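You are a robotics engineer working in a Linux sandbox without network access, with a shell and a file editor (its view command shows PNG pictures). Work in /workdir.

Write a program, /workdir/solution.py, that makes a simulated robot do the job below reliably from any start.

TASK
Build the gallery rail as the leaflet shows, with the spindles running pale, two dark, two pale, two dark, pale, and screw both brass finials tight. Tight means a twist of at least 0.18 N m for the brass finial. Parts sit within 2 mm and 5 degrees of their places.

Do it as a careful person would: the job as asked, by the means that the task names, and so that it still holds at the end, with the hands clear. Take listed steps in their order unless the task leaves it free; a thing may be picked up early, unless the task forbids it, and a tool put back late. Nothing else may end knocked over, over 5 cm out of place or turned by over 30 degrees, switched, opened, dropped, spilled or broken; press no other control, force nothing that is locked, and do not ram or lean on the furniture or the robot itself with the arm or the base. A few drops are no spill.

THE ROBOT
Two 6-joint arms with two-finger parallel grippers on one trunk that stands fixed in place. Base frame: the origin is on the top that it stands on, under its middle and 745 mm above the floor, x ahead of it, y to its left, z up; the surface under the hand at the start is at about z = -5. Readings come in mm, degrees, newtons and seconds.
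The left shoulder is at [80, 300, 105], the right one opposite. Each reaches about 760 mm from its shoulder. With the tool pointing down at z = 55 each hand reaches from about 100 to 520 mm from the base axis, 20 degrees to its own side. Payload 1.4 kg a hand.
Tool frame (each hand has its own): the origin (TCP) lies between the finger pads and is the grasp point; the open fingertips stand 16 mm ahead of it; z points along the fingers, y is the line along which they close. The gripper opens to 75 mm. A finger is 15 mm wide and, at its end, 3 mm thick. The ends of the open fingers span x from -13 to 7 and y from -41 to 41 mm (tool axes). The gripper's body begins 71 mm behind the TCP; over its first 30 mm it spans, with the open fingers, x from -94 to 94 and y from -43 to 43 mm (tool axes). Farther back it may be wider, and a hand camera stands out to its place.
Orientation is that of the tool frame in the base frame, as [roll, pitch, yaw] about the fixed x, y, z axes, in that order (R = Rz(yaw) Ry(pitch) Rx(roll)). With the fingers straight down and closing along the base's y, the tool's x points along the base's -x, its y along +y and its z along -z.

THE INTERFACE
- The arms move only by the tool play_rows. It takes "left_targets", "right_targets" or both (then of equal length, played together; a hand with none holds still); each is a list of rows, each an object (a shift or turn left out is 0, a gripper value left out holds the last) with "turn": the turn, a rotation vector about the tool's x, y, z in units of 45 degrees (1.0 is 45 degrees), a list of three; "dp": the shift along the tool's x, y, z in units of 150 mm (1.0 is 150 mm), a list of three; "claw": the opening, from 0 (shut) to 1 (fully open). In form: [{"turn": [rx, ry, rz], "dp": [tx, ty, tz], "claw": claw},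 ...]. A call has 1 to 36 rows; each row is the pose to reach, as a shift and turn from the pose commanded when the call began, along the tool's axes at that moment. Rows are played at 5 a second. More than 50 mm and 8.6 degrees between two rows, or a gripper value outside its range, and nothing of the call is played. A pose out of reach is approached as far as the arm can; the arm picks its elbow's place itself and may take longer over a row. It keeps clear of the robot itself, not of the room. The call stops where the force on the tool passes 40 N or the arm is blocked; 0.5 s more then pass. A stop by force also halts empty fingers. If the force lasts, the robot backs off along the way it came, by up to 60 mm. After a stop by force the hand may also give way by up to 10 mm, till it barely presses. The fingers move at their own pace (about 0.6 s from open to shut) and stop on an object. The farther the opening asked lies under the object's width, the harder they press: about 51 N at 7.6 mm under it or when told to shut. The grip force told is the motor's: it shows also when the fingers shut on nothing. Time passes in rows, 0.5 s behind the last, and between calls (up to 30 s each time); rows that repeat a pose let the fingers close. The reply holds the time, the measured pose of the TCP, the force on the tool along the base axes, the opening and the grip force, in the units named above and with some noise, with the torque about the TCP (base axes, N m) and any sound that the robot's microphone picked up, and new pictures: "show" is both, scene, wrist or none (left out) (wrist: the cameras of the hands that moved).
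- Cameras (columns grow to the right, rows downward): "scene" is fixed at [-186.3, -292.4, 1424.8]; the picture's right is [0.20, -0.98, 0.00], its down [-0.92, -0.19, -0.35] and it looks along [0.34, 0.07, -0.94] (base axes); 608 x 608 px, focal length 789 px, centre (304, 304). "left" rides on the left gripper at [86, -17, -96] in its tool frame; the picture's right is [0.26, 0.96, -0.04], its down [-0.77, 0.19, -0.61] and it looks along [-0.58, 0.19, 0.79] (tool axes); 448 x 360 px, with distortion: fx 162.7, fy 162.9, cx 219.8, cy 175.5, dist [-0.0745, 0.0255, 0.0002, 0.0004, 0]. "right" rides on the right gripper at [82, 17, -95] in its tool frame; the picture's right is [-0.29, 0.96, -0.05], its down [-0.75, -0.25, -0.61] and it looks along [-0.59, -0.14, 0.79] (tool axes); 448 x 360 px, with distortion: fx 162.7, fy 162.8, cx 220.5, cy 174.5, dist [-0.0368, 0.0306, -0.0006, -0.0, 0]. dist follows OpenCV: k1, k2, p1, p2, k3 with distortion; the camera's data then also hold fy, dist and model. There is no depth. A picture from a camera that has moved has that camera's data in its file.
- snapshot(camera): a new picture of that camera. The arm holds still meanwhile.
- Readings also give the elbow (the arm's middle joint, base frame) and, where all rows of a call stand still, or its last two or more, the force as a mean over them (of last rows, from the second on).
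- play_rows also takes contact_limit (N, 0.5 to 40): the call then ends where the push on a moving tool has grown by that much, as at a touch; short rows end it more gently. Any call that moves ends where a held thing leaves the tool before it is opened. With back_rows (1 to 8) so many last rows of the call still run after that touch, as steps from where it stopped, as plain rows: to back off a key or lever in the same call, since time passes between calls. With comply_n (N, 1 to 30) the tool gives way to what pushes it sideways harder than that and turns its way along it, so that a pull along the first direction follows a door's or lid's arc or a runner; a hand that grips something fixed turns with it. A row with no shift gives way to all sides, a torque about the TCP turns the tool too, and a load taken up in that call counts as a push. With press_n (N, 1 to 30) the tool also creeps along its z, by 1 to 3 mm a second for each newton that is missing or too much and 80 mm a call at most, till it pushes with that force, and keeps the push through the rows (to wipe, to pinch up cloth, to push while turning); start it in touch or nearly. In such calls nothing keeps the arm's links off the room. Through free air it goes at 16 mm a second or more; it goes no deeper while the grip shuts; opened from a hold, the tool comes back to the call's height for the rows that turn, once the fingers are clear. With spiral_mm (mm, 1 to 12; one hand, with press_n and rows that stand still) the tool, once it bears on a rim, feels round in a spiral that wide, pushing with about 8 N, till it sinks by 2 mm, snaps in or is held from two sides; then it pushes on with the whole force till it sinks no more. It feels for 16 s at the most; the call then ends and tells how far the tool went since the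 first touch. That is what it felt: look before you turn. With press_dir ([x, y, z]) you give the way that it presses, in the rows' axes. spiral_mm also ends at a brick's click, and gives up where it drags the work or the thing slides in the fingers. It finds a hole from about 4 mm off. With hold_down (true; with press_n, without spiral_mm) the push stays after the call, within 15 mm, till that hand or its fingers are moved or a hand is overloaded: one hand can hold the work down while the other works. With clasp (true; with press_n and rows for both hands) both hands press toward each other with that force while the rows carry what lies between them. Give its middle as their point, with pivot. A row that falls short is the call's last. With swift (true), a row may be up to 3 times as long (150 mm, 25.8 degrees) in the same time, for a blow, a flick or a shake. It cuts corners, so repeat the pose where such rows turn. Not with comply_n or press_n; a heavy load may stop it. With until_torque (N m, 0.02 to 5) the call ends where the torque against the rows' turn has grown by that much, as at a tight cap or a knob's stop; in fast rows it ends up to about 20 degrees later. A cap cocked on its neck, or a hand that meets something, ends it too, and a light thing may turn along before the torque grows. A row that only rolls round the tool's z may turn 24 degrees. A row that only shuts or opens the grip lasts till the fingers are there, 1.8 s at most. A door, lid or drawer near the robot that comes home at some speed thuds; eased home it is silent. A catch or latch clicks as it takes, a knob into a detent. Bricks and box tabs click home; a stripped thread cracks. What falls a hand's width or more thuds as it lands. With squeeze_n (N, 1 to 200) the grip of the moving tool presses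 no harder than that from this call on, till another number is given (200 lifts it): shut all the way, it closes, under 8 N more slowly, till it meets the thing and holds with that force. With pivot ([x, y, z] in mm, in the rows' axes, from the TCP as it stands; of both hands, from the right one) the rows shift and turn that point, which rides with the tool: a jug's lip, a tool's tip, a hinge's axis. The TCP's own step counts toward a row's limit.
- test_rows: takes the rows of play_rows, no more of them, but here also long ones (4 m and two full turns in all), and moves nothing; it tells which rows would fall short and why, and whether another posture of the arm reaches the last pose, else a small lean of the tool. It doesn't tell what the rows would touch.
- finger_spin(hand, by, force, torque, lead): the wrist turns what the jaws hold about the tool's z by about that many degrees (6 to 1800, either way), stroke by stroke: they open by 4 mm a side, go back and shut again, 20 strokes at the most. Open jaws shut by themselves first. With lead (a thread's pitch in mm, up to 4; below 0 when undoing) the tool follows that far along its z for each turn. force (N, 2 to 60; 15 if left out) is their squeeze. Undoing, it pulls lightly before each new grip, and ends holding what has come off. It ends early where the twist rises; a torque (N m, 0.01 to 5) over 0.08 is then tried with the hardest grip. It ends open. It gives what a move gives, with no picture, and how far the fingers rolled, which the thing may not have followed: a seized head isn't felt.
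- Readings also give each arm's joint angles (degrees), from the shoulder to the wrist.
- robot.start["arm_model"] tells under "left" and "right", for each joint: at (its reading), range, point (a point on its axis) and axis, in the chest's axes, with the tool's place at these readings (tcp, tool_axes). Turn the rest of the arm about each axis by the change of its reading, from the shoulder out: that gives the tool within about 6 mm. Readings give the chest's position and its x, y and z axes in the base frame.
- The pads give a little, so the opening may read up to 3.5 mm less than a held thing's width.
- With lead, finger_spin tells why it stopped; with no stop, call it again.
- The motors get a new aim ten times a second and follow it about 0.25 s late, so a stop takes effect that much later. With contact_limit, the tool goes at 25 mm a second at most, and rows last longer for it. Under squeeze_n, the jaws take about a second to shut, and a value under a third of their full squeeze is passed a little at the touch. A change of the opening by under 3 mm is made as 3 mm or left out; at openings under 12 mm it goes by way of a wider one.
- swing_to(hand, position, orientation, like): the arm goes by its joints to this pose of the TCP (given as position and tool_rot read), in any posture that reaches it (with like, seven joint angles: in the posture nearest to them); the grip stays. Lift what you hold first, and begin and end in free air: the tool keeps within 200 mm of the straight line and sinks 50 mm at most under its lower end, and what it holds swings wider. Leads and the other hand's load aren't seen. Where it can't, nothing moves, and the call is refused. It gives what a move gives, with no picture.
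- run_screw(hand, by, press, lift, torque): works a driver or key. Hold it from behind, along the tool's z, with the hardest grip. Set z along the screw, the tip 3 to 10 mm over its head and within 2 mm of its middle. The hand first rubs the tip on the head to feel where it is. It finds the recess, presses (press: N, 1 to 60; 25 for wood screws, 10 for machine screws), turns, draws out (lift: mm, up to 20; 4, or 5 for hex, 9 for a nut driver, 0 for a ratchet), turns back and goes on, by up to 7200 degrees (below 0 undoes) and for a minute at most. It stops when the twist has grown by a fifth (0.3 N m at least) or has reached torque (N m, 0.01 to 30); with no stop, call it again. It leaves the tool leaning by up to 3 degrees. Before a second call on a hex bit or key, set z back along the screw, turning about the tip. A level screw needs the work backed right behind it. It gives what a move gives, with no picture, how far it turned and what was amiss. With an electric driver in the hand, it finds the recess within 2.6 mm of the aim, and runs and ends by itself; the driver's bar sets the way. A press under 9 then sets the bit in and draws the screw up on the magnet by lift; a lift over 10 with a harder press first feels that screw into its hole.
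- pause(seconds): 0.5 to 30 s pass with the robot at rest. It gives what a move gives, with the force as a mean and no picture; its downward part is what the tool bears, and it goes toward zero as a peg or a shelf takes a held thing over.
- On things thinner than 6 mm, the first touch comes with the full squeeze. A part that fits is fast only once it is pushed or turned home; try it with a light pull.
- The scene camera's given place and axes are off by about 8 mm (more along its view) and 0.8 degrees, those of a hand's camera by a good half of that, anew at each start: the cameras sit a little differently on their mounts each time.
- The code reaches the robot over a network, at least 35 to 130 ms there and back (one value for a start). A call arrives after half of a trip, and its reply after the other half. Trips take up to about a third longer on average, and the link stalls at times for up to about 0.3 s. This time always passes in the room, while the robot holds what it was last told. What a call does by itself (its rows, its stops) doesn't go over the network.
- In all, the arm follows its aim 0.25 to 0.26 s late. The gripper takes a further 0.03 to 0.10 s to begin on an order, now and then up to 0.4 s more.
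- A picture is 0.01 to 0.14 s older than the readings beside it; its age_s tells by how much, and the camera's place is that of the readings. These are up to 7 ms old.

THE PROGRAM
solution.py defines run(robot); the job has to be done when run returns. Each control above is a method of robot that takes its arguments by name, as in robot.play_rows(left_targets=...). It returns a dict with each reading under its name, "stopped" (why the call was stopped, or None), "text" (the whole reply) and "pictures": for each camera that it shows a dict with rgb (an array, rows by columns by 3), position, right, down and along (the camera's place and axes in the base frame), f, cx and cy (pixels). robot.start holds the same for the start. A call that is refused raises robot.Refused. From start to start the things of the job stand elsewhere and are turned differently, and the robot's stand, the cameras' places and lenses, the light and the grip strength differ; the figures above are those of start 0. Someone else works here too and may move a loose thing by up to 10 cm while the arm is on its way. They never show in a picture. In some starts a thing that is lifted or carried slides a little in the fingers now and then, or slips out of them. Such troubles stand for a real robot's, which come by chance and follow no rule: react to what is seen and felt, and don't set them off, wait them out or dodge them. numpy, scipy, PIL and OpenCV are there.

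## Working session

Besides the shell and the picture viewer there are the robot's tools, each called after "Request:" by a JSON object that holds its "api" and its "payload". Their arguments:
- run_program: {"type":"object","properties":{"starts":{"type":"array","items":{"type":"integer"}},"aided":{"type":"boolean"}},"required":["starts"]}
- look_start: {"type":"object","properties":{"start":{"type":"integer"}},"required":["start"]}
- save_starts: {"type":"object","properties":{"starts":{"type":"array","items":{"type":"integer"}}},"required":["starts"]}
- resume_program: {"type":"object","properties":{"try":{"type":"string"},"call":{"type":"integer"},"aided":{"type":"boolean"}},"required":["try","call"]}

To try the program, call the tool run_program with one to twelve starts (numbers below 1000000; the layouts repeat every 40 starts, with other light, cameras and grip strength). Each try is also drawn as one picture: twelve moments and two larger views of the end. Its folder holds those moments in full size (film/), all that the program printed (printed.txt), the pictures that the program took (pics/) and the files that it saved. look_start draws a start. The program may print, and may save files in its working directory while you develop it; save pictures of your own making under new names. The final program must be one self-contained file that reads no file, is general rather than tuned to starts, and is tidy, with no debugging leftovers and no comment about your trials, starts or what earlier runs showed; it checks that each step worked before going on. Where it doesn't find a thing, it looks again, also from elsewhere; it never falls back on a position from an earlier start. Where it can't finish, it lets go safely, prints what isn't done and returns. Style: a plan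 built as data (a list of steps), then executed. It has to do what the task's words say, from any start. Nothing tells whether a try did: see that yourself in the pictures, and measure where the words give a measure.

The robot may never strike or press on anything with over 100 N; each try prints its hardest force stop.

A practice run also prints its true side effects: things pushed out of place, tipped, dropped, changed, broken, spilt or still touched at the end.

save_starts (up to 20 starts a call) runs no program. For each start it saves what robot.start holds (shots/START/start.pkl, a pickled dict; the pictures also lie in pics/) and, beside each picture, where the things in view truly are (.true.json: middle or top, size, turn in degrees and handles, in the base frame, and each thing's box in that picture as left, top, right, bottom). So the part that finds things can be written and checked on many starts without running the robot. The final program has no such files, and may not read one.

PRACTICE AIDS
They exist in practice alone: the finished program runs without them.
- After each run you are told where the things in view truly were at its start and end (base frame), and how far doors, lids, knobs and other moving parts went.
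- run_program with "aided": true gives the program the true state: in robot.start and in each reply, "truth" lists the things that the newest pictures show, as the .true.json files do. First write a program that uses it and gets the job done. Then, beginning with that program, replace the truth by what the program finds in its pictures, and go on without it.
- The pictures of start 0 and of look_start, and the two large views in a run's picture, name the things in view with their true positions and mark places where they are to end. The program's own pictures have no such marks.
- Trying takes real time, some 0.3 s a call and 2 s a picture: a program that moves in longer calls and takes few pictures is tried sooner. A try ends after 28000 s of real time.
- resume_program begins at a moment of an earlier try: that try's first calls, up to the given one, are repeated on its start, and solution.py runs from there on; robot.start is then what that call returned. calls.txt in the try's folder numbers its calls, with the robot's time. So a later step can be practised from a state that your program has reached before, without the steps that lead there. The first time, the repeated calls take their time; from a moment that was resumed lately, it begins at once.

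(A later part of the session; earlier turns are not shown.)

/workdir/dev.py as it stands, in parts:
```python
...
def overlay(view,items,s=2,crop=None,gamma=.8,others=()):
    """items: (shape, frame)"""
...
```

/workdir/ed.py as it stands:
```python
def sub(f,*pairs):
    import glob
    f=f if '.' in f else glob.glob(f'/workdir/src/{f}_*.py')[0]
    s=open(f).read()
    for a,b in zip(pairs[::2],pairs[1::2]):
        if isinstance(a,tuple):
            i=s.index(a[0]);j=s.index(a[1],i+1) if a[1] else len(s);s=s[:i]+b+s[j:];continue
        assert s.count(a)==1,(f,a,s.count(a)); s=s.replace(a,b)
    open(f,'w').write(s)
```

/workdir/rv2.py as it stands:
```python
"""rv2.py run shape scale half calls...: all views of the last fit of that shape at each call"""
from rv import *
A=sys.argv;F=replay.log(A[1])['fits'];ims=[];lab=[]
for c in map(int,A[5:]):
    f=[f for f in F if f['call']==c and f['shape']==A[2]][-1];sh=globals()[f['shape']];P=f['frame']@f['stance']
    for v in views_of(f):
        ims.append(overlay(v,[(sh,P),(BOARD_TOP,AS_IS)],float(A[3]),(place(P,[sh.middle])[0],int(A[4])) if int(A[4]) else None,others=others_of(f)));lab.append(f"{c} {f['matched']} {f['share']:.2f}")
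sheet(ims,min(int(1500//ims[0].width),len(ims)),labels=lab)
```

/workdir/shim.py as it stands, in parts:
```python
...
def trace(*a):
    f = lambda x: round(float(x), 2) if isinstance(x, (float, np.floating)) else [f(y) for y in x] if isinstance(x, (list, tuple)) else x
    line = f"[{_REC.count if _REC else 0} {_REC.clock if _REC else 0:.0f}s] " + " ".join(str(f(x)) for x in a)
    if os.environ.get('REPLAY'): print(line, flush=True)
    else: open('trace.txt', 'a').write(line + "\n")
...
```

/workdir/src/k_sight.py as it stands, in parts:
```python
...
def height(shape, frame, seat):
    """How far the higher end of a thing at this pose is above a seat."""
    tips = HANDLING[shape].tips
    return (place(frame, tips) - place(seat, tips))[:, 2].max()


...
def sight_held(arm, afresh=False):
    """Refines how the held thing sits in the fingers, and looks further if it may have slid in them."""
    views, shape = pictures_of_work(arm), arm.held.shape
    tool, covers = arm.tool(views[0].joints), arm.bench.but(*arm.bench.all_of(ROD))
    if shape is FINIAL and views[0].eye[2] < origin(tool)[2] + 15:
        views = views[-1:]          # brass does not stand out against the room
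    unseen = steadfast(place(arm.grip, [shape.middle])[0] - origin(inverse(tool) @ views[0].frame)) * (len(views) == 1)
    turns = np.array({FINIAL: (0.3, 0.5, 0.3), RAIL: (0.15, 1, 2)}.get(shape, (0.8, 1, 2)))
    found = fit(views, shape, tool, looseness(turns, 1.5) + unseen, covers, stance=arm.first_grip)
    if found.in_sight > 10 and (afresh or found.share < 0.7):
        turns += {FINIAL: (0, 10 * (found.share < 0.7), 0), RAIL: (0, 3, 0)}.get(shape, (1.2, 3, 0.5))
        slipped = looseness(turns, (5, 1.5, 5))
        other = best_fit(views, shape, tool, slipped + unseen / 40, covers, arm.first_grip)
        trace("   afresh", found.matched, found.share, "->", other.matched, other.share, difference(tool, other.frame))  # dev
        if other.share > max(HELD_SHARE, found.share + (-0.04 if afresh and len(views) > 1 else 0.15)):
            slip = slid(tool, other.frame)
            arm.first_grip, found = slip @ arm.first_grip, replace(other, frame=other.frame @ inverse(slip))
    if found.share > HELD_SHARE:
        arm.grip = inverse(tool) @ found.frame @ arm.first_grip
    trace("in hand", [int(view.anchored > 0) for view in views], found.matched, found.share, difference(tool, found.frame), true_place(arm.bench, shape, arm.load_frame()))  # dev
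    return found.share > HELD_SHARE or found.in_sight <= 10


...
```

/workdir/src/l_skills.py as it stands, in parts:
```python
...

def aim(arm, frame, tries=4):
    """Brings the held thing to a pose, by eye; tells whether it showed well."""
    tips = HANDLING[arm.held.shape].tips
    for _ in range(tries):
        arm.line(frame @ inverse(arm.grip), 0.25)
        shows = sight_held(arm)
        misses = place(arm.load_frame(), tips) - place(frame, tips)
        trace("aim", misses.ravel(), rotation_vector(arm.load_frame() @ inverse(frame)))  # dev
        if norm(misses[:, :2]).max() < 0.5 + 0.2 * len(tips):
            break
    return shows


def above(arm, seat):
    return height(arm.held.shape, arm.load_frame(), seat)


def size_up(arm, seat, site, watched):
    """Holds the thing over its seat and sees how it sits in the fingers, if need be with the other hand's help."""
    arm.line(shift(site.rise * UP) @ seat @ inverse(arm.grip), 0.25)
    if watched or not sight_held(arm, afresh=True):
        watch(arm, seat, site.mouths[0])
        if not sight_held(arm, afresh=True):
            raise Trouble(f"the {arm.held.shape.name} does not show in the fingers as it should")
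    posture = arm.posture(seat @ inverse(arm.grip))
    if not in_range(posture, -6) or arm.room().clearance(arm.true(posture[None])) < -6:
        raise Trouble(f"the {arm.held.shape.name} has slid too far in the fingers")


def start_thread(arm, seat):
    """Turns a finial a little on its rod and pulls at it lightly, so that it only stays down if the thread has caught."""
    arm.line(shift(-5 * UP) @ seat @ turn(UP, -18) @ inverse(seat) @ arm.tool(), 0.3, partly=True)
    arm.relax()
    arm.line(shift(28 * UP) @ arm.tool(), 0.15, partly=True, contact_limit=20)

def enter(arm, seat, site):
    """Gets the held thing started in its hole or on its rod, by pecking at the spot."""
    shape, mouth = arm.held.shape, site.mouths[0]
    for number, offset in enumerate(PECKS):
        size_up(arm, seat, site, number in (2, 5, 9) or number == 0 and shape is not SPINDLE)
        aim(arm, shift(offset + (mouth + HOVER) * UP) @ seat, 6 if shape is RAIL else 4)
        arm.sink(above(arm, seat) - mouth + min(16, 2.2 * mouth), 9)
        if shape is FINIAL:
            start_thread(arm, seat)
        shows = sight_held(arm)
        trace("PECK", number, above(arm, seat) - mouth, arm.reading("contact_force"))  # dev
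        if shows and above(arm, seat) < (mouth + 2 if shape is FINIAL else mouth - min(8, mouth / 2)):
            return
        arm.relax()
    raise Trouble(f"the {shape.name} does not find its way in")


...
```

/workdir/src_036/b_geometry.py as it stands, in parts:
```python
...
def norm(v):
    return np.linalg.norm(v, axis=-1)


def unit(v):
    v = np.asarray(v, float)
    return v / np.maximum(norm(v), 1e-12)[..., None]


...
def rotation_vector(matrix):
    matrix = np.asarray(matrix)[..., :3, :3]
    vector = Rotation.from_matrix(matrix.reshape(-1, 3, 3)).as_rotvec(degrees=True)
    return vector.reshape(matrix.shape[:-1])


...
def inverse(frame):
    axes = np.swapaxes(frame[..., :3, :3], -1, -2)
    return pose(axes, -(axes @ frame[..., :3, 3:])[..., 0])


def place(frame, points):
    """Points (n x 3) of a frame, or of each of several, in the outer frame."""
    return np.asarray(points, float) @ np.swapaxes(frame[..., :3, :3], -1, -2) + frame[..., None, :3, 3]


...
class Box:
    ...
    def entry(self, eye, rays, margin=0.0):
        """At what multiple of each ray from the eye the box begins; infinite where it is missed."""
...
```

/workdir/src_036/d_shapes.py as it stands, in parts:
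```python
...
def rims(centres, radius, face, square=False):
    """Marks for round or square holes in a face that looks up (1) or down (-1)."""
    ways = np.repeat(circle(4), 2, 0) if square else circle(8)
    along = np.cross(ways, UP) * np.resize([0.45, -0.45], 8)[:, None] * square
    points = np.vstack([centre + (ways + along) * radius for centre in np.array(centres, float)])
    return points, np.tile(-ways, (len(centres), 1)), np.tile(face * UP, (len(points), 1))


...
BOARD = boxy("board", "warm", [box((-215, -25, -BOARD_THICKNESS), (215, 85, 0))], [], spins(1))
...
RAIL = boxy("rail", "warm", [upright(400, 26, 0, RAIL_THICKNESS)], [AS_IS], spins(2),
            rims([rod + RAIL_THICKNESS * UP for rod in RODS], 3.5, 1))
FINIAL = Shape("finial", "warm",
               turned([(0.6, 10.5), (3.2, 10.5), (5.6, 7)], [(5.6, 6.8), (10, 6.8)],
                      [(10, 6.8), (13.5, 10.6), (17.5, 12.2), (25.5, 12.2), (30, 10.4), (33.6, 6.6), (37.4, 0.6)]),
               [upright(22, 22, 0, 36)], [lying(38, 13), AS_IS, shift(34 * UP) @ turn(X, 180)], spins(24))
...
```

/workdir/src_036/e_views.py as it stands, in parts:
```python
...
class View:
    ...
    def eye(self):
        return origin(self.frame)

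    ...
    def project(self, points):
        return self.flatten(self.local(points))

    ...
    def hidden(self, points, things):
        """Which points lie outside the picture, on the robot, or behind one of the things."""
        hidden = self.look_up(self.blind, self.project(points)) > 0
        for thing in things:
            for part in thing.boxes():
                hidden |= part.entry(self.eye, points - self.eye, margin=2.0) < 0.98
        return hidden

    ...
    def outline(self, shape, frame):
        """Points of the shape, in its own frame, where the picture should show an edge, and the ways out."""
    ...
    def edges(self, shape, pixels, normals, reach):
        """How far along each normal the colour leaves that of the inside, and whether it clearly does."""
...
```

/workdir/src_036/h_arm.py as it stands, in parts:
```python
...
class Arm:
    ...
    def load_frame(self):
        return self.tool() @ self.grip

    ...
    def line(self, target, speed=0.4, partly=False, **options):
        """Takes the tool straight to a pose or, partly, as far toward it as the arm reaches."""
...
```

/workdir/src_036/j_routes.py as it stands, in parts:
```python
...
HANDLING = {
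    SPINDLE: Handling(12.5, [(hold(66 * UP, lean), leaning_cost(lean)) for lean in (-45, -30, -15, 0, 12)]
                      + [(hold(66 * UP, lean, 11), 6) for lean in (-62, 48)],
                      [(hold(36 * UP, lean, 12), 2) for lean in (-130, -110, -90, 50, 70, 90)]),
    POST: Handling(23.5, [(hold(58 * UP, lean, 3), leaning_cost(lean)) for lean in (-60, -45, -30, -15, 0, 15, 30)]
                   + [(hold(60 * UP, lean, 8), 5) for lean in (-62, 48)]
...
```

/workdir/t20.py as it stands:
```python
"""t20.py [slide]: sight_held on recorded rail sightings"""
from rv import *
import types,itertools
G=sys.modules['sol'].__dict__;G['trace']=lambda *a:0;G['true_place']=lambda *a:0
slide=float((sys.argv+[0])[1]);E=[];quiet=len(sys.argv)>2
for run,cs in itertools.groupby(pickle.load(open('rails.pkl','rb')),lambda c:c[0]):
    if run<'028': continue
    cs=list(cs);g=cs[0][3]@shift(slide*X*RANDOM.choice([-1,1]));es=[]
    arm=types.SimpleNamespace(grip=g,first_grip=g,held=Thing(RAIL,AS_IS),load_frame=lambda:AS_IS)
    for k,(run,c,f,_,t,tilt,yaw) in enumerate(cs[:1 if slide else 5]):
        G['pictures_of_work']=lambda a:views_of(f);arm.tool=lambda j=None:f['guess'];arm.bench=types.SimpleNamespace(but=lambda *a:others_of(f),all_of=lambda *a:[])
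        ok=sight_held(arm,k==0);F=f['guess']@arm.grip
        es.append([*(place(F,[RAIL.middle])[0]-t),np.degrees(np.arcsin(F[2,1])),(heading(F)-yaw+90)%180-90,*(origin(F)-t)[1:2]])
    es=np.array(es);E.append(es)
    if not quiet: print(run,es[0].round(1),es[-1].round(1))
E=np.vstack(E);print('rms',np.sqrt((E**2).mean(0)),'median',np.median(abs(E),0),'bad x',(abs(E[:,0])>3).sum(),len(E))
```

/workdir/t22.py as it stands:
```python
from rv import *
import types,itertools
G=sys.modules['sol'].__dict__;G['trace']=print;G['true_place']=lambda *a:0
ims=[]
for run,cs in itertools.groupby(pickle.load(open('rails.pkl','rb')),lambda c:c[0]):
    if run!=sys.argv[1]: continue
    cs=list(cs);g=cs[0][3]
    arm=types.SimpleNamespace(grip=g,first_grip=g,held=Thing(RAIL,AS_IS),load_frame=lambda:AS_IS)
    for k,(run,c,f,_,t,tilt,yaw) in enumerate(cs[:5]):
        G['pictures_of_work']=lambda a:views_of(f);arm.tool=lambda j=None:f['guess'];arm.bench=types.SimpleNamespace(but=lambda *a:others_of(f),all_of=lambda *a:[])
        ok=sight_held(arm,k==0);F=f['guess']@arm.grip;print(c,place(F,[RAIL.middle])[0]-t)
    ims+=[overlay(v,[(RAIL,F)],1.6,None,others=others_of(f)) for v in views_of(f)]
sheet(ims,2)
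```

View /workdir/v/a.png

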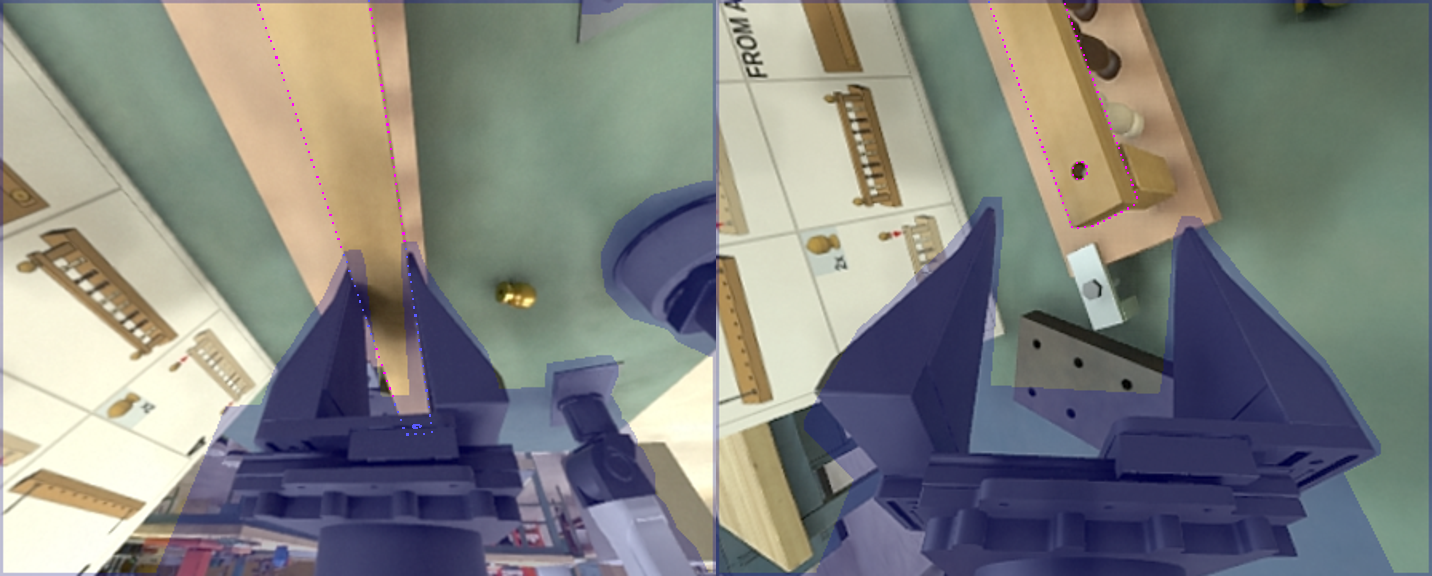

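```bash
cd /workdir && cat >> dev.py <<'E'
def matches(view,sh,F,others,s=2,reach=2,crop=None):
    """outline points: green matched, red no clear edge, yellow edge over a pixel off"""
    import sys;G=sys.modules['sol'].__dict__
    im=overlay(view,[],s);d=ImageDraw.Draw(im);p,n=view.outline(sh,F)
    if sh.marks: p,n=map(np.vstack,zip((p,n),view.rims(sh,F)))
    P=G['place'](F,p);vis=~view.hidden(P,others);px=view.project(P[vis])
    if vis.any():
        o,cl=view.edges(sh,px,n[vis],reach)
        for (x,y),oo,c in zip((px+.5)*s,o,cl): d.rectangle([x-1,y-1,x+1,y+1],fill=(255,0,0) if not c else (0,160,0) if abs(oo)<1 else (0,0,255))
    return im
E
sed -i 's/ims+=\[overlay(v,\[(RAIL,F)\],1.6,None,others=others_of(f))/ims+=[matches(v,RAIL,F,others_of(f),2.5).crop((200,0,900,500))/' t22.py; python t22.py 034_start1 >/dev/null
```

```text
(no output)
```

View /workdir/v/a.png

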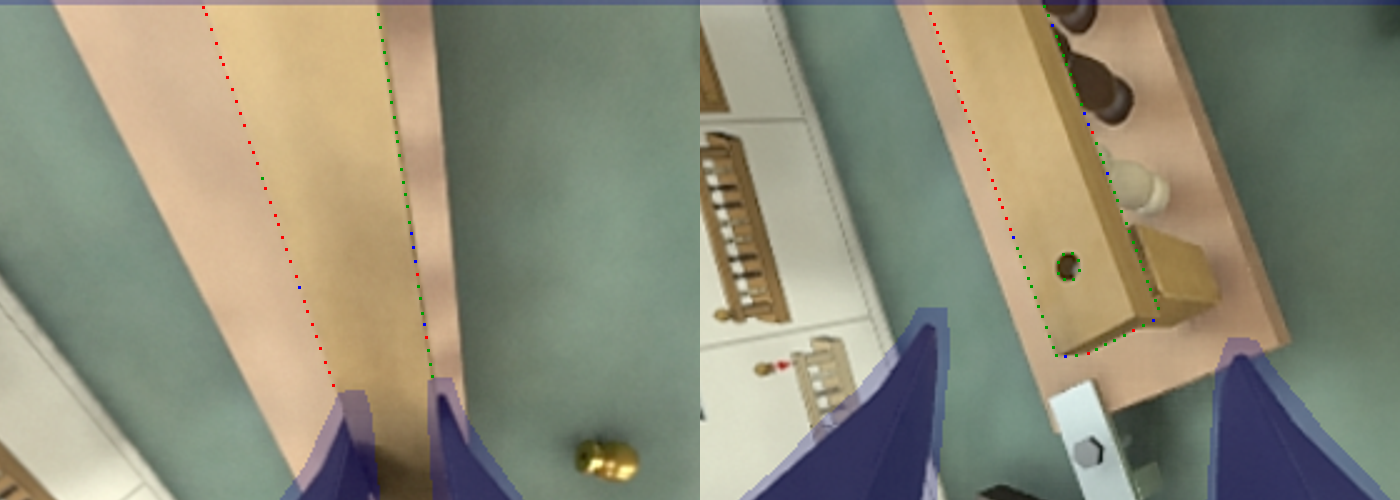

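```bash
cd /workdir && PYTHONPATH=/workdir python - <<'E'
from ed import sub
sub('e', """    return offsets[clear], slopes[clear], np.column_stack([normals, np.ones(len(points))])[clear], len(points)
""", """    faint = ~clear & np.isfinite(BOARD.bounds.entry(view.eye, place(frame, points) - view.eye)) & (shape is RAIL)
    return offsets[clear], slopes[clear], np.column_stack([normals, np.ones(len(points))])[clear], len(points) - 0.6 * faint.sum()
""", """    \"\"\"How far the clear edges are off the outline, how steps and the view's skew move it, and its points in sight.\"\"\"
""", """    \"\"\"How far the clear edges are off the outline, how steps and the view's skew move it, and its points in sight.

    The rail may hardly stand out against the board, so an edge that is missing there counts for less.
    \"\"\"
""", "    in_sight: int               #", "    in_sight: float             #")
sub('k', """        merit *= norm(np.cross(unit(eyes - tip), X if shape is RAIL else unit(own_eye - tip))) ** 2 * (1.5 - unit(eyes - tip)[:, 2])
""", """        merit *= norm(np.cross(unit(eyes - tip), X if shape is RAIL else unit(own_eye - tip))) ** 2
        steepness = unit(eyes - tip)[:, 2]      # half from above, the rail shows its hole and has the table behind it
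        merit *= 1 / (1 + ((steepness - 0.65) / 0.12) ** 4) if shape is RAIL else 1.5 - steepness
""")
E
sed -i "s/    cs=list(cs);g=cs\[0\]\[3\]@shift/    cs=list(cs)\n    if cs[0][2]['views'][1][1][2,3]<165: continue\n    g=cs[0][3]@shift/" t20.py
(python t20.py 0 q; python t20.py 8 q) & (python t20.py 15 q >/tmp/o); wait; cat /tmp/o
```

```text
rms [0.54 0.51 1.25 0.82 0.31 0.48] median [0.4  0.31 0.54 0.43 0.26 0.32] bad x 0 50
rms [2.38 0.43 1.25 0.35 0.3  0.46] median [0.43 0.33 0.84 0.24 0.22 0.35] bad x 1 10
rms [9.66 0.49 1.32 0.36 0.35 0.51] median [0.73 0.42 0.76 0.24 0.24 0.46] bad x 4 10
```

```bash
cd /workdir && sed -i 's/slipped = looseness(turns, (5, 1.5, 5))/slipped = looseness(turns, (10 if shape is RAIL and len(views) > 1 else 5, 1.5, 5))/' src/k_sight.py
(python t20.py 0 q; python t20.py 8 ) & (python t20.py 15 >/tmp/o); wait; cat /tmp/o
```

```text
rms [0.53 0.5  1.28 0.82 0.31 0.47] median [0.4  0.29 0.62 0.43 0.27 0.3 ] bad x 0 50
028_start14 [ 0.3  0.7 -0.2 -0.3 -0.2  0.6] [ 0.3  0.7 -0.2 -0.3 -0.2  0.6]
028_start7 [-0.2 -0.7  1.3  0.2  0.1 -0.8] [-0.2 -0.7  1.3  0.2  0.1 -0.8]
033_start1 [ 0.6  0.1 -2.4 -0.  -0.   0.1] [ 0.6  0.1 -2.4 -0.  -0.   0.1]
033_start3 [ 0.1 -0.9 -0.2 -0.6  0.2 -1. ] [ 0.1 -0.9 -0.2 -0.6  0.2 -1. ]
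034_start0 [ 0.2  0.3  0.6 -0.2  0.   0.3] [ 0.2  0.3  0.6 -0.2  0.   0.3]
034_start1 [ 0.6  0.6 -2.   0.3  0.4  0.6] [ 0.6  0.6 -2.   0.3  0.4  0.6]
034_start16 [ 0.4  0.   1.1 -0.2 -0.4  0. ] [ 0.4  0.   1.1 -0.2 -0.4  0. ]
034_start20 [-0.4  0.4 -0.1  0.  -0.   0.4] [-0.4  0.4 -0.1  0.  -0.   0.4]
034_start38 [-0.9 -1.8  4.9  0.4  0.3 -1.8] [-0.9 -1.8  4.9  0.4  0.3 -1.8]
036_start3 [-0.  -0.3 -0.5  0.5  0.2 -0.4] [-0.  -0.3 -0.5  0.5  0.2 -0.4]
rms [0.45 0.74 1.94 0.34 0.23 0.78] median [0.33 0.49 0.82 0.24 0.19 0.51] bad x 0 10
028_start14 [ 0.3  0.7 -0.2 -0.3 -0.2  0.6] [ 0.3  0.7 -0.2 -0.3 -0.2  0.6]
028_start7 [ 0.  -0.6  1.2  0.2  0.1 -0.6] [ 0.  -0.6  1.2  0.2  0.1 -0.6]
033_start1 [ 0.6  0.1 -2.4 -0.  -0.   0.1] [ 0.6  0.1 -2.4 -0.  -0.   0.1]
033_start3 [ 0.1 -0.9 -0.2 -0.6  0.2 -1. ] [ 0.1 -0.9 -0.2 -0.6  0.2 -1. ]
034_start0 [ 0.2  0.3  0.6 -0.2  0.   0.3] [ 0.2  0.3  0.6 -0.2  0.   0.3]
034_start1 [ 0.6  0.5 -2.1  0.3  0.4  0.6] [ 0.6  0.5 -2.1  0.3  0.4  0.6]
034_start16 [31.1  0.1  1.1 -0.2 -0.5  0.1] [31.1  0.1  1.1 -0.2 -0.5  0.1]
034_start20 [-0.4  0.4 -0.1  0.  -0.   0.4] [-0.4  0.4 -0.1  0.  -0.   0.4]
034_start38 [-0.7 -0.1  1.7  0.4  0.7 -0.2] [-0.7 -0.1  1.7  0.4  0.7 -0.2]
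036_start3 [10.5 -0.3 -0.3  0.6  0.2 -0.3] [10.5 -0.3 -0.3  0.6  0.2 -0.3]
rms [10.38  0.47  1.27  0.34  0.31  0.5 ] median [0.5  0.37 0.87 0.24 0.19 0.39] bad x 2 10
```

```bash
cd /workdir && PYTHONPATH=/workdir python - <<'E'
from ed import sub
sub('l', ("def aim(arm, frame, tries=4):", "def size_up"), '''def above(arm, seat):
    return height(arm.held.shape, arm.load_frame(), seat)


def beside(arm, seat):
    """How far the worse end of the held thing is to the side of its place in a seat."""
    tips = HANDLING[arm.held.shape].tips
    return norm((place(arm.load_frame(), tips) - place(seat, tips))[:, :2]).max()


def aim(arm, frame, tries=4):
    """Brings the held thing to a pose, by eye."""
    for _ in range(tries):
        arm.line(frame @ inverse(arm.grip), 0.25)
        sight_held(arm)
        trace("aim", beside(arm, frame), rotation_vector(arm.load_frame() @ inverse(frame)))  # dev
        if beside(arm, frame) < (0.9 if arm.held.shape is RAIL else 0.7):
            return


''', """        if shows and above(arm, seat) < (mouth + 2 if shape is FINIAL else mouth - min(8, mouth / 2)):
""", """        depth = -2 if shape is FINIAL else min(8, mouth / 2)
        if shows and beside(arm, seat) < 5 and above(arm, seat) < mouth - depth:
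""")
E
sed -n 55,100p src/l_skills.py | grep -n "^def"; ./tr 036_start29 500 600 "route|sight|TROUBLE|REPLY|hunted|found|gripped|impro" 170
```

```text
9:def above(arm, seat):
13:def beside(arm, seat):
19:def aim(arm, frame, tries=4):
29:def size_up(arm, seat, site, watched):
41:def start_thread(arm, seat):
509 route finial 7.0 right 0 direct
512 sight finial 49 0.91 [-0.03 -0.1 0.7 0.2 3.1 -0.6]
514 sight finial 111 0.94 [0. -0.27 -0.5 -0.5 -0.1 -0.5]
515 REPLY right hand out of reach, approached as far as the arm can: row 3 (row 3: the arm would meet the robot's body; short by 4.0 mm and 0.0 degrees)
517 STATE TROUBLE the hand met something on its way to the finial 474
525 found finial [193.2 -233.97 11.7] 0.0 T[-0.6 -2.3 0.3]90
525 hunted finial [-3.34 0.23 1.1] T[-0.6 -2.3 0.3]90
525 route finial 8.96 right 0 direct
527 sight finial 54 0.95 [-0.03 -0.3 0.2 -0.0 3.0 -0.7]
529 sight finial 117 0.97 [-0.02 -0.3 -0.3 -0.5 0.0 -0.3]
530 REPLY right hand out of reach, approached as far as the arm can: row 3 (row 3: the arm would meet the robot's body; short by 5.0 mm and 0.0 degrees)
532 STATE TROUBLE the hand met something on its way to the finial 474
540 found finial [193.07 -235.16 11.5] 0.0 T[-1.8 -2.4 0.5]90
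540 hunted finial [-1.96 0.38 1.1] T[-1.8 -2.4 0.5]90
540 route finial 11.01 right 0 direct
542 sight finial 51 0.89 [-0.04 -0.2 1.0 0.4 2.1 -0.6]
544 sight finial 116 0.95 [0.01 -0.2 -0.5 -0.4 0.2 -0.3]
545 REPLY right hand out of reach, approached as far as the arm can: row 3 (row 3: the arm would meet the robot's body; short by 6.0 mm and 0.0 degrees)
547 STATE TROUBLE the hand met something on its way to the finial 474
555 found finial [194.2 -235.51 11.51] 0.0 T[-2. -3.5 0.5]90
555 hunted finial [-2.2 1.89 0.95] T[-2. -3.5 0.5]90
555 route finial 13.35 right 0 direct
557 sight finial 50 0.89 [-0.01 -0.2 -0.1 1.2 1.1 -0.1]
559 sight finial 112 0.94 [0.02 -0.3 -0.4 -0.3 0.1 -0.3]
562 STATE TROUBLE the hand met something on its way to the finial 474
570 found finial [193.34 -234.71 11.6] 0.0 T[-1.3 -2.6 0.4]90
570 hunted finial [-1.66 0.15 0.4] T[-1.3 -2.6 0.4]90
570 route finial 13.95 right 11 [450.21 -87.6 -15.]
572 sight finial 45 0.92 [0.02 0.1 1.5 -1.3 0.3 0.0]
574 sight finial 98 0.94 [0.02 -0.0 -0.1 0.5 -0.0 0.0]
576 gripped 24.9 [-0.08 0.11 -0.0 0.7 -1.1 -0.1] T[-2.4 -4.2 0.2]90
584 sight finial 48 0.98 [-0.17 0.2 -0.4 -0.6 2.9 0.5]
584 route finial 2.82 right 1 direct
586 sight finial 49 0.89 [0.15 0.0 0.0 0.0 -1.0 0.3]
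588 sight finial 106 0.91 [0.03 -0.0 0.2 0.6 0.1 -0.0]
590 gripped 24.4 [-0.21 -0.18 -0.1 -0.2 0.0 -0.3] T[-2.2 -1.7 -1.3]90
```

```bash
cd /workdir && grep -n "lay the top" runs/036_start8/trace.txt; ./tr 036_start8 400 680 "route|TROUBLE|REPLY|hunted|gripped|PECK|watch|impro" 150
```

```text
577:[397 561s] STATE lay the top rail on 406
404 gripped 25.0 [0.23 0.23 -0.1 -0.3 0.2 -1.9] T[7.5 -11.8 1.]90
412 route finial 2.66 left 5 direct
420 gripped 25.6 [-0.19 -0.04 0.3 0.1 -0.3 -0.6] T[2.2 -13.7 1.3]90
424 watch 160 [276.2 -16.62 83.26] [-21.4 -1.6 153.6]
436 REPLY left hand out of reach, approached as far as the arm can: row 5 (row 5: joint 4 at its end (1 is at the shoulder); short by 7.0 mm and 0.0 d
438 PECK 0 13.49 [0.5, 0.0, -1.5]
448 REPLY left hand out of reach, approached as far as the arm can: row 5 (row 5: joint 4 at its end (1 is at the shoulder); short by 6.0 mm and 0.0 d
450 PECK 1 16.96 [0.6, -0.4, -1.1]
452 watch 177 [235.08 199.29 96.3] [-21.5 -1.4 148.9]
467 REPLY left hand out of reach, approached as far as the arm can: row 5 (row 5: joint 4 at its end (1 is at the shoulder); short by 5.0 mm and 0.0 d
469 PECK 2 13.89 [-4.0, -1.7, -2.7]
481 PECK 3 21.35 [0.8, 0.5, -0.8]
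497 REPLY left hand out of reach, approached as far as the arm can: row 5 (row 5: joint 4 at its end (1 is at the shoulder); short by 7.0 mm and 0.0 d
499 PECK 4 14.16 [-0.1, 0.7, -1.4]
501 watch 148 [215.74 -11.71 61.5] [-22.7 -2.0 149.6]
510 REPLY left hand out of reach, approached as far as the arm can: row 5 (row 5: joint 4 at its end (1 is at the shoulder); short by 7.0 mm and 0.0 d
512 PECK 5 15.26 [0.4, -0.1, -1.7]
525 REPLY left hand out of reach, approached as far as the arm can: row 5 (row 5: joint 4 at its end (1 is at the shoulder); short by 7.0 mm and 0.0 d
527 PECK 6 14.09 [-0.1, -0.6, -1.0]
539 PECK 7 20.19 [-2.0, -0.8, -1.3]
556 REPLY left hand out of reach, approached as far as the arm can: row 5 (row 5: joint 4 at its end (1 is at the shoulder); short by 5.0 mm and 0.0 d
558 PECK 8 15.62 [1.3, 0.5, -0.8]
560 watch 173 [276.16 269.8 141.13] [-23.5 -3.2 149.2]
575 REPLY left hand out of reach, approached as far as the arm can: row 4 (row 4: joint 4 at its end (1 is at the shoulder); short by 7.0 mm and 0.0 d
577 PECK 9 9.37 [0.5, 0.2, -1.6]
590 REPLY left hand out of reach, approached as far as the arm can: row 5 (row 5: joint 4 at its end (1 is at the shoulder); short by 7.0 mm and 0.0 d
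592 PECK 10 13.23 [0.6, 0.4, -2.1]
605 REPLY left hand out of reach, approached as far as the arm can: row 5 (row 5: joint 4 at its end (1 is at the shoulder); short by 5.0 mm and 0.0 d
607 PECK 11 16.02 [-0.8, -0.1, -2.1]
607 STATE TROUBLE the finial does not find its way in 406
608 REPLY left hand out of reach, approached as far as the arm can: row 1 (row 1: joint 4 at its end (1 is at the shoulder); short by 5.0 mm and 0.0 d
616 route finial 2.6 left 6 direct
622 gripped 24.6 [-0.39 -0.11 -0.0 -1.8 0.5 -2.1] T[4. -11.3 1.1]90
626 watch 165 [275.33 6.41 100.9] [-40.4 -20.6 147.2]
641 REPLY left hand out of reach, approached as far as the arm can: row 4 (row 4: joint 4 at its end (1 is at the shoulder); short by 7.0 mm and 0.0 d
643 PECK 0 8.79 [0.6, 0.3, -1.3]
662 REPLY left hand out of reach, approached as far as the arm can: row 5 (row 5: joint 4 at its end (1 is at the shoulder); short by 7.0 mm and 0.0 d
664 PECK 1 12.87 [0.2, 0.6, -1.7]
666 watch 160 [207.59 143.58 67.9] [-25.9 -5.9 151.1]
678 REPLY left hand out of reach, approached as far as the arm can: row 4 (row 4: joint 4 at its end (1 is at the shoulder); short by 5.0 mm and 0.0 d
680 PECK 2 8.36 [0.0, 0.2, -2.5]
```

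```bash
cd /workdir && NOT="t board|   \?" ./tr 036_start8 420 470 . 150 | grep -v REPLY; ./tr 036_start8 680 800 "route|TROUBLE|PECK|watch|tightened|STATE" 120;  python rv2.py 036_start8 FINIAL 3.5 45 432 467 447 464 509
```

```text
420 gripped 25.6 [-0.19 -0.04 0.3 0.1 -0.3 -0.6] T[2.2 -13.7 1.3]90
424 watch 160 [276.2 -16.62 83.26] [-21.4 -1.6 153.6]
425 steadied left 0.99 post 0 0.0 [0. 0. 0.]
425 steadied left 0.99 rod 0 0.0 [0. 0. 0.]
426 steadied right 1.0 post 3 1.0 [0. 0.04 0.]
426 steadied right 1.0 rod 5 0.62 [-0.01 -0.6 -0.1]
426 afresh 30 0.81 -> 31 0.84 [-0.0 -0.1 -0.0 1.1 0.5 -2.2]
426 in hand [1, 1] 31 0.84 [0. 0. 0. 0. 0. 0.] T[3.1 -11.7 0.8]14
428 steadied left 0.98 post 0 0.0 [0. 0. 0.]
428 steadied left 0.98 rod 0 0.0 [0. 0. 0.]
429 steadied right 1.0 post 2 0.67 [-0. -0.01 -0.]
429 steadied right 1.0 rod 3 0.6 [-0.01 -0.15 -0.]
429 in hand [1, 1] 33 0.89 [0.05 0.0 0.0 1.9 -0.4 -1.7] T[3.1 -11.7 -1.]14
429 aim [-0.31 0.7 3.33] [-0.1 0.3 -0.1]
431 steadied left 0.98 post 0 0.0 [0. 0. 0.]
431 steadied left 0.98 rod 0 0.0 [0. 0. 0.]
432 steadied right 1.0 post 0 0.0 [0. -0. 0.]
432 steadied right 1.0 rod 3 0.6 [-0. -0.08 -0.]
432 in hand [1, 1] 32 0.86 [0. 0.03 -0.0 1.6 -0.4 -1.5] T[3.6 -11. -1.4]13
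432 aim [0.19 0.11 -0.2] [-0.2 0.2 -0.0]
437 steadied left 0.98 post 0 0.0 [0. 0. 0.]
437 steadied left 0.98 rod 0 0.0 [0. 0. 0.]
438 steadied right 1.0 post 2 0.67 [-0. -0.06 -0.]
438 steadied right 1.0 rod 5 0.62 [-0.03 -0.4 -0.]
438 in hand [1, 1] 32 0.86 [0.02 -0.0 0. 1.5 -0.2 -1.6] T[3.6 -11.6 -1.1]13
438 PECK 0 13.49 [0.5, 0.0, -1.5]
440 steadied left 0.99 post 0 0.0 [0. 0. 0.]
440 steadied left 0.99 rod 0 0.0 [0. 0. 0.]
441 steadied right 1.0 post 2 0.67 [0. 0. 0.]
441 steadied right 1.0 rod 5 0.62 [-0.02 -0.2 -0.]
441 afresh 33 0.87 -> 33 0.87 [0.0 -0.3 0.0 0.5 0.1 -0.5]
441 in hand [1, 1] 33 0.87 [0. 0. 0. 0. 0. 0.] T[2.3 -11.3 0.2]13
443 steadied left 0.99 post 0 0.0 [0. 0. 0.]
443 steadied left 0.99 rod 0 0.0 [0. 0. 0.]
444 steadied right 1.0 post 2 0.67 [-0. -0. -0.]
444 steadied right 1.0 rod 5 0.62 [-0.02 -0.3 -0.]
444 in hand [1, 1] 33 0.89 [-0. -0.02 -0.0 1.0 -0.3 -1.0] T[3.5 -11.5 -0.4]14
444 aim [0.4 -0.24 5.83] [-0.0 0.5 -0.1]
449 steadied left 1.0 post 0 0.0 [0. 0. 0.]
449 steadied left 1.0 rod 0 0.0 [0. 0. 0.]
450 steadied right 1.0 post 2 0.67 [-0.01 -0.1 -0.]
450 steadied right 1.0 rod 5 0.62 [-0.02 -0.3 -0.]
450 in hand [1, 1] 30 0.79 [0.03 0.0 -0.0 1.0 -0.5 -1.0] T[3.9 -11.5 -1.6]14
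450 PECK 1 16.96 [0.6, -0.4, -1.1]
452 watch 177 [235.08 199.29 96.3] [-21.5 -1.4 148.9]
453 steadied left 1.0 post 0 0.0 [0. 0. 0.]
453 steadied left 1.0 rod 0 0.0 [0. 0. 0.]
454 steadied right 0.0 post 26 0.74 [-1.5 0.95 1.6]
454 steadied right 0.0 rod 4 0.5 [-1.43 0.92 1.5]
454 afresh 30 0.88 -> 30 0.88 [0.0 -0.0 0.0 0.4 -0.7 -0.3]
454 in hand [1, 0] 30 0.88 [0. 0. 0. 0. 0. 0.] T[3.8 -12.1 0.3]13
456 steadied left 1.0 post 0 0.0 [0. 0. 0.]
456 steadied left 1.0 rod 0 0.0 [0. 0. 0.]
457 steadied right 0.0 post 25 0.71 [-1.33 0.9 1.2]
457 steadied right 0.0 rod 4 0.5 [-1.34 0.94 1.2]
457 in hand [1, 0] 31 0.89 [0.01 -0.0 -0.0 -0.0 0.4 0.2] T[3.5 -12.3 -0.8]13
457 aim [0.68 -0.51 3.2] [-0.2 0.2 0.1]
459 steadied left 1.0 post 0 0.0 [0. 0. 0.]
459 steadied left 1.0 rod 0 0.0 [0. 0. 0.]
460 steadied right 0.0 post 26 0.74 [-1.29 0.9 1.2]
460 steadied right 0.0 rod 5 0.83 [-1.26 0.8 1.2]
460 in hand [1, 0] 31 0.91 [0.04 -0.2 0.0 0.0 0.4 0.0] T[2.6 -11.3 0.3]13
460 aim [0.26 -0.78 2.0] [-0.4 0.5 0.0]
462 steadied left 1.0 post 0 0.0 [0. 0. 0.]
462 steadied left 1.0 rod 0 0.0 [0. 0. 0.]
463 steadied right 0.0 post 27 0.77 [-1.46 0.9 1.5]
463 steadied right 0.0 rod 4 0.67 [-1.42 0.8 1.5]
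463 in hand [1, 0] 33 0.89 [0.01 -0.2 -0. -0.2 0.3 0.4] T[2.6 -11.5 0.4]13
463 aim [0.33 -0.6 0.] [-0.42 0.2 -0.0]
468 steadied left 1.0 post 0 0.0 [0. 0. 0.]
468 steadied left 1.0 rod 0 0.0 [0. 0. 0.]
469 steadied right 0.0 post 27 0.77 [-1.42 0.7 1.7]
469 steadied right 0.0 rod 3 0.38 [-1.41 0.7 1.7]
469 in hand [1, 0] 29 0.91 [0.03 -0.1 0. -0.0 0.3 0.0] T[2.7 -11.2 0.5]14
469 PECK 2 13.89 [-4.0, -1.7, -2.7]
680 PECK 2 8.36 [0.0, 0.2, -2.5]
695 PECK 3 13.34 [-0.5, 0.0, -1.0]
716 PECK 4 -5.32 [0.1, -0.4, -7.2]
720 STATE put the left finial on its rod 436
720 route finial 16.42 right 9 [184.32 -137.5 -15.]
736 route finial 5.47 left 5 direct
749 watch 68 [127.32 148.52 67.8] [-3.3 -22.2 153.0]
763 PECK 0 16.08 [-0.2, 3.8, -2.2]
779 PECK 1 -5.31 [6.4, 0.4, -11.1]
784 STATE put the right finial on its rod 512Traceback (most recent call last):
  File "/workdir/rv2.py", line 5, in <module>
    f=[f for f in F if f['call']==c and f['shape']==A[2]][-1];sh=globals()[f['shape']];P=f['frame']@f['stance']
      ~~~~~~~~~~~~~~~~~~~~~~~~~~~~~~~~~~~~~~~~~~~~~~~~~~~^^^^
IndexError: list index out of range
```

```bash
cd /workdir && ./tr 036_start8 608 800 "in hand|gripped|PECK" 120 | awk '/PECK|gripped/{print last; print} {last=$0}';  python rv2.py 036_start8 FINIAL 4 36 432 463 507 711 758; for d in runs/03[346]_*; do echo -n "$(basename $d): "; awk '/lay the top rail on/{f=1} f&&/PECK/{match(last,/\][0-9]+$/); printf "%s(%s)%s ", $4, substr(last,RSTART+1), ($5<2?"ok":"")} /in hand/{last=$0} END{print ""}' $d/trace.txt; done
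```

```text
622 gripped 24.6 [-0.39 -0.11 -0.0 -1.8 0.5 -2.1] T[4. -11.3 1.1]90
643 in hand [1, 1] 38 0.97 [-0.05 0.0 -0.0 -0.1 0.3 0.2] T[2.7 -12.6 -0.3]7
643 PECK 0 8.79 [0.6, 0.3, -1.3]
664 in hand [1, 1] 40 1.0 [-0.03 -0.07 -0.0 0.2 -0.0 -0.0] T[3.2 -12.6 -0.4]7
664 PECK 1 12.87 [0.2, 0.6, -1.7]
680 in hand [1, 0] 33 1.0 [0. -0.03 0.01 -0.4 0.1 0.3] T[2.1 -13.1 1.1]6
680 PECK 2 8.36 [0.0, 0.2, -2.5]
695 in hand [1, 0] 32 0.94 [0.01 0.2 0.0 -0.2 0.1 0.2] T[3.4 -12.8 -0.9]7
695 PECK 3 13.34 [-0.5, 0.0, -1.0]
716 in hand [1, 0] 38 0.93 [0.03 -0.2 0.0 -0.6 0.0 -0.0] T[3.1 -12.7 -0.3]0
716 PECK 4 -5.32 [0.1, -0.4, -7.2]
716 PECK 4 -5.32 [0.1, -0.4, -7.2]
729 gripped 24.8 [-0.1 -0.21 0.34 -0.2 -0.4 -1.9] T[4. -14.1 3.3]90
729 gripped 24.8 [-0.1 -0.21 0.34 -0.2 -0.4 -1.9] T[4. -14.1 3.3]90
745 gripped 25.2 [-0.38 -0.45 -0.0 -1.8 1.1 -1.9] T[0.7 -12.6 1.6]90
763 in hand [1, 1] 25 0.96 [0.08 -0.2 0.0 -0.3 0.1 0.1] T[4.3 -12.3 1.3]6
763 PECK 0 16.08 [-0.2, 3.8, -2.2]
779 in hand [1, 1] 37 0.82 [0.1 0.03 0.1 -0.5 0.0 0.4] T[4.4 -12.4 -0.2]0
779 PECK 1 -5.31 [6.4, 0.4, -11.1]
033_start1: 0(0)ok 
033_start16: 
033_start17: 0(0)ok 0(0)ok 
033_start20: 
033_start3: 0(0)ok 0(0)ok 
033_start31: 
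033_start32: 0(0)ok 0(0)ok 
033_start5: 0(9) 1(8) 2(0)ok 
034_start0: 0(0)ok 0(0)ok 
034_start1: 0(0)ok 0(0)ok 
034_start11: 
034_start16: 0(0)ok 0(0)ok 
034_start2: 0(0)ok 
034_start20: 0(0)ok 0(0)ok 
034_start21: 0(0)ok 0(0)ok 
034_start29: 
034_start37: 
034_start38: 0(0)ok 0(0)ok 
034_start5: 
034_start8: 
036_start11: 0(0)ok 0(0)ok 
036_start2: 0(0)ok 0(0)ok 
036_start29: 0(0)ok 0(0)ok 
036_start3: 0(0)ok 0(0)ok 
036_start5: 
036_start8: 0(13) 1(14) 2(14) 3(14) 4(14) 5(14) 6(14) 7(14) 8(13) 9(13) 10(13) 11(13) 0(7) 1(7) 2(6) 3(7) 4(0)ok 0(6) 1(0)ok Traceback (most recent call last):
  File "/workdir/rv2.py", line 5, in <module>
    f=[f for f in F if f['call']==c and f['shape']==A[2]][-1];sh=globals()[f['shape']];P=f['frame']@f['stance']
      ~~~~~~~~~~~~~~~~~~~~~~~~~~~~~~~~~~~~~~~~~~~~~~~~~~~^^^^
IndexError: list index out of range
```

View /workdir/v/a.png

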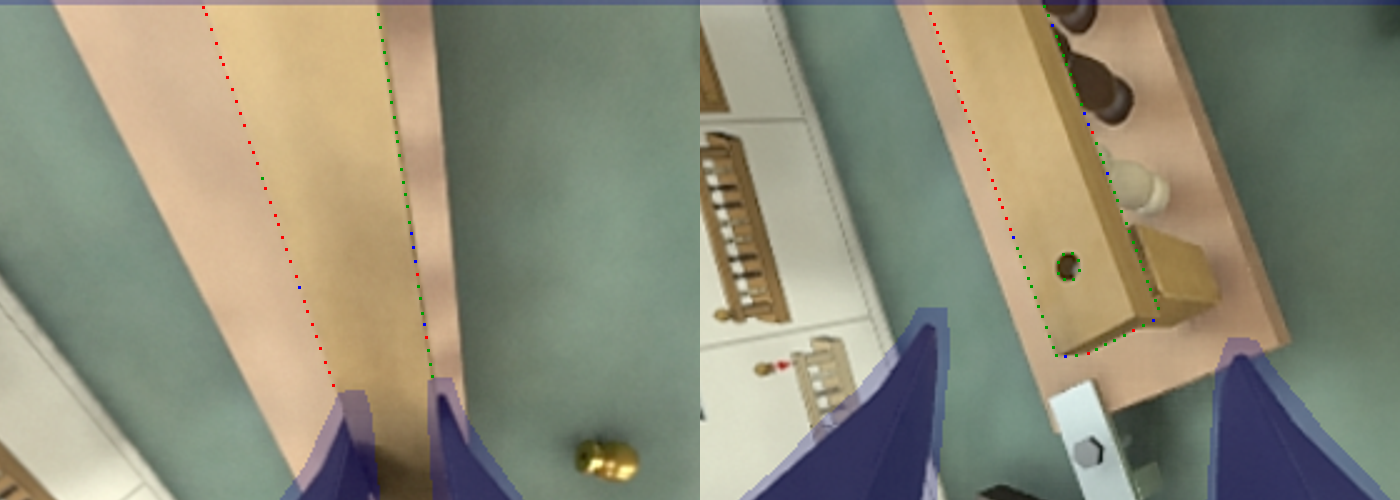

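```bash
cd /workdir && sed -i "s/f=\[f for f in F if f\['call'\]==c and/f=[f for f in F if f['call']<=c and/" rv2.py && python rv2.py 036_start8 FINIAL 3.4 36 432 463 507 572 640 758
```

```text
(no output)
```

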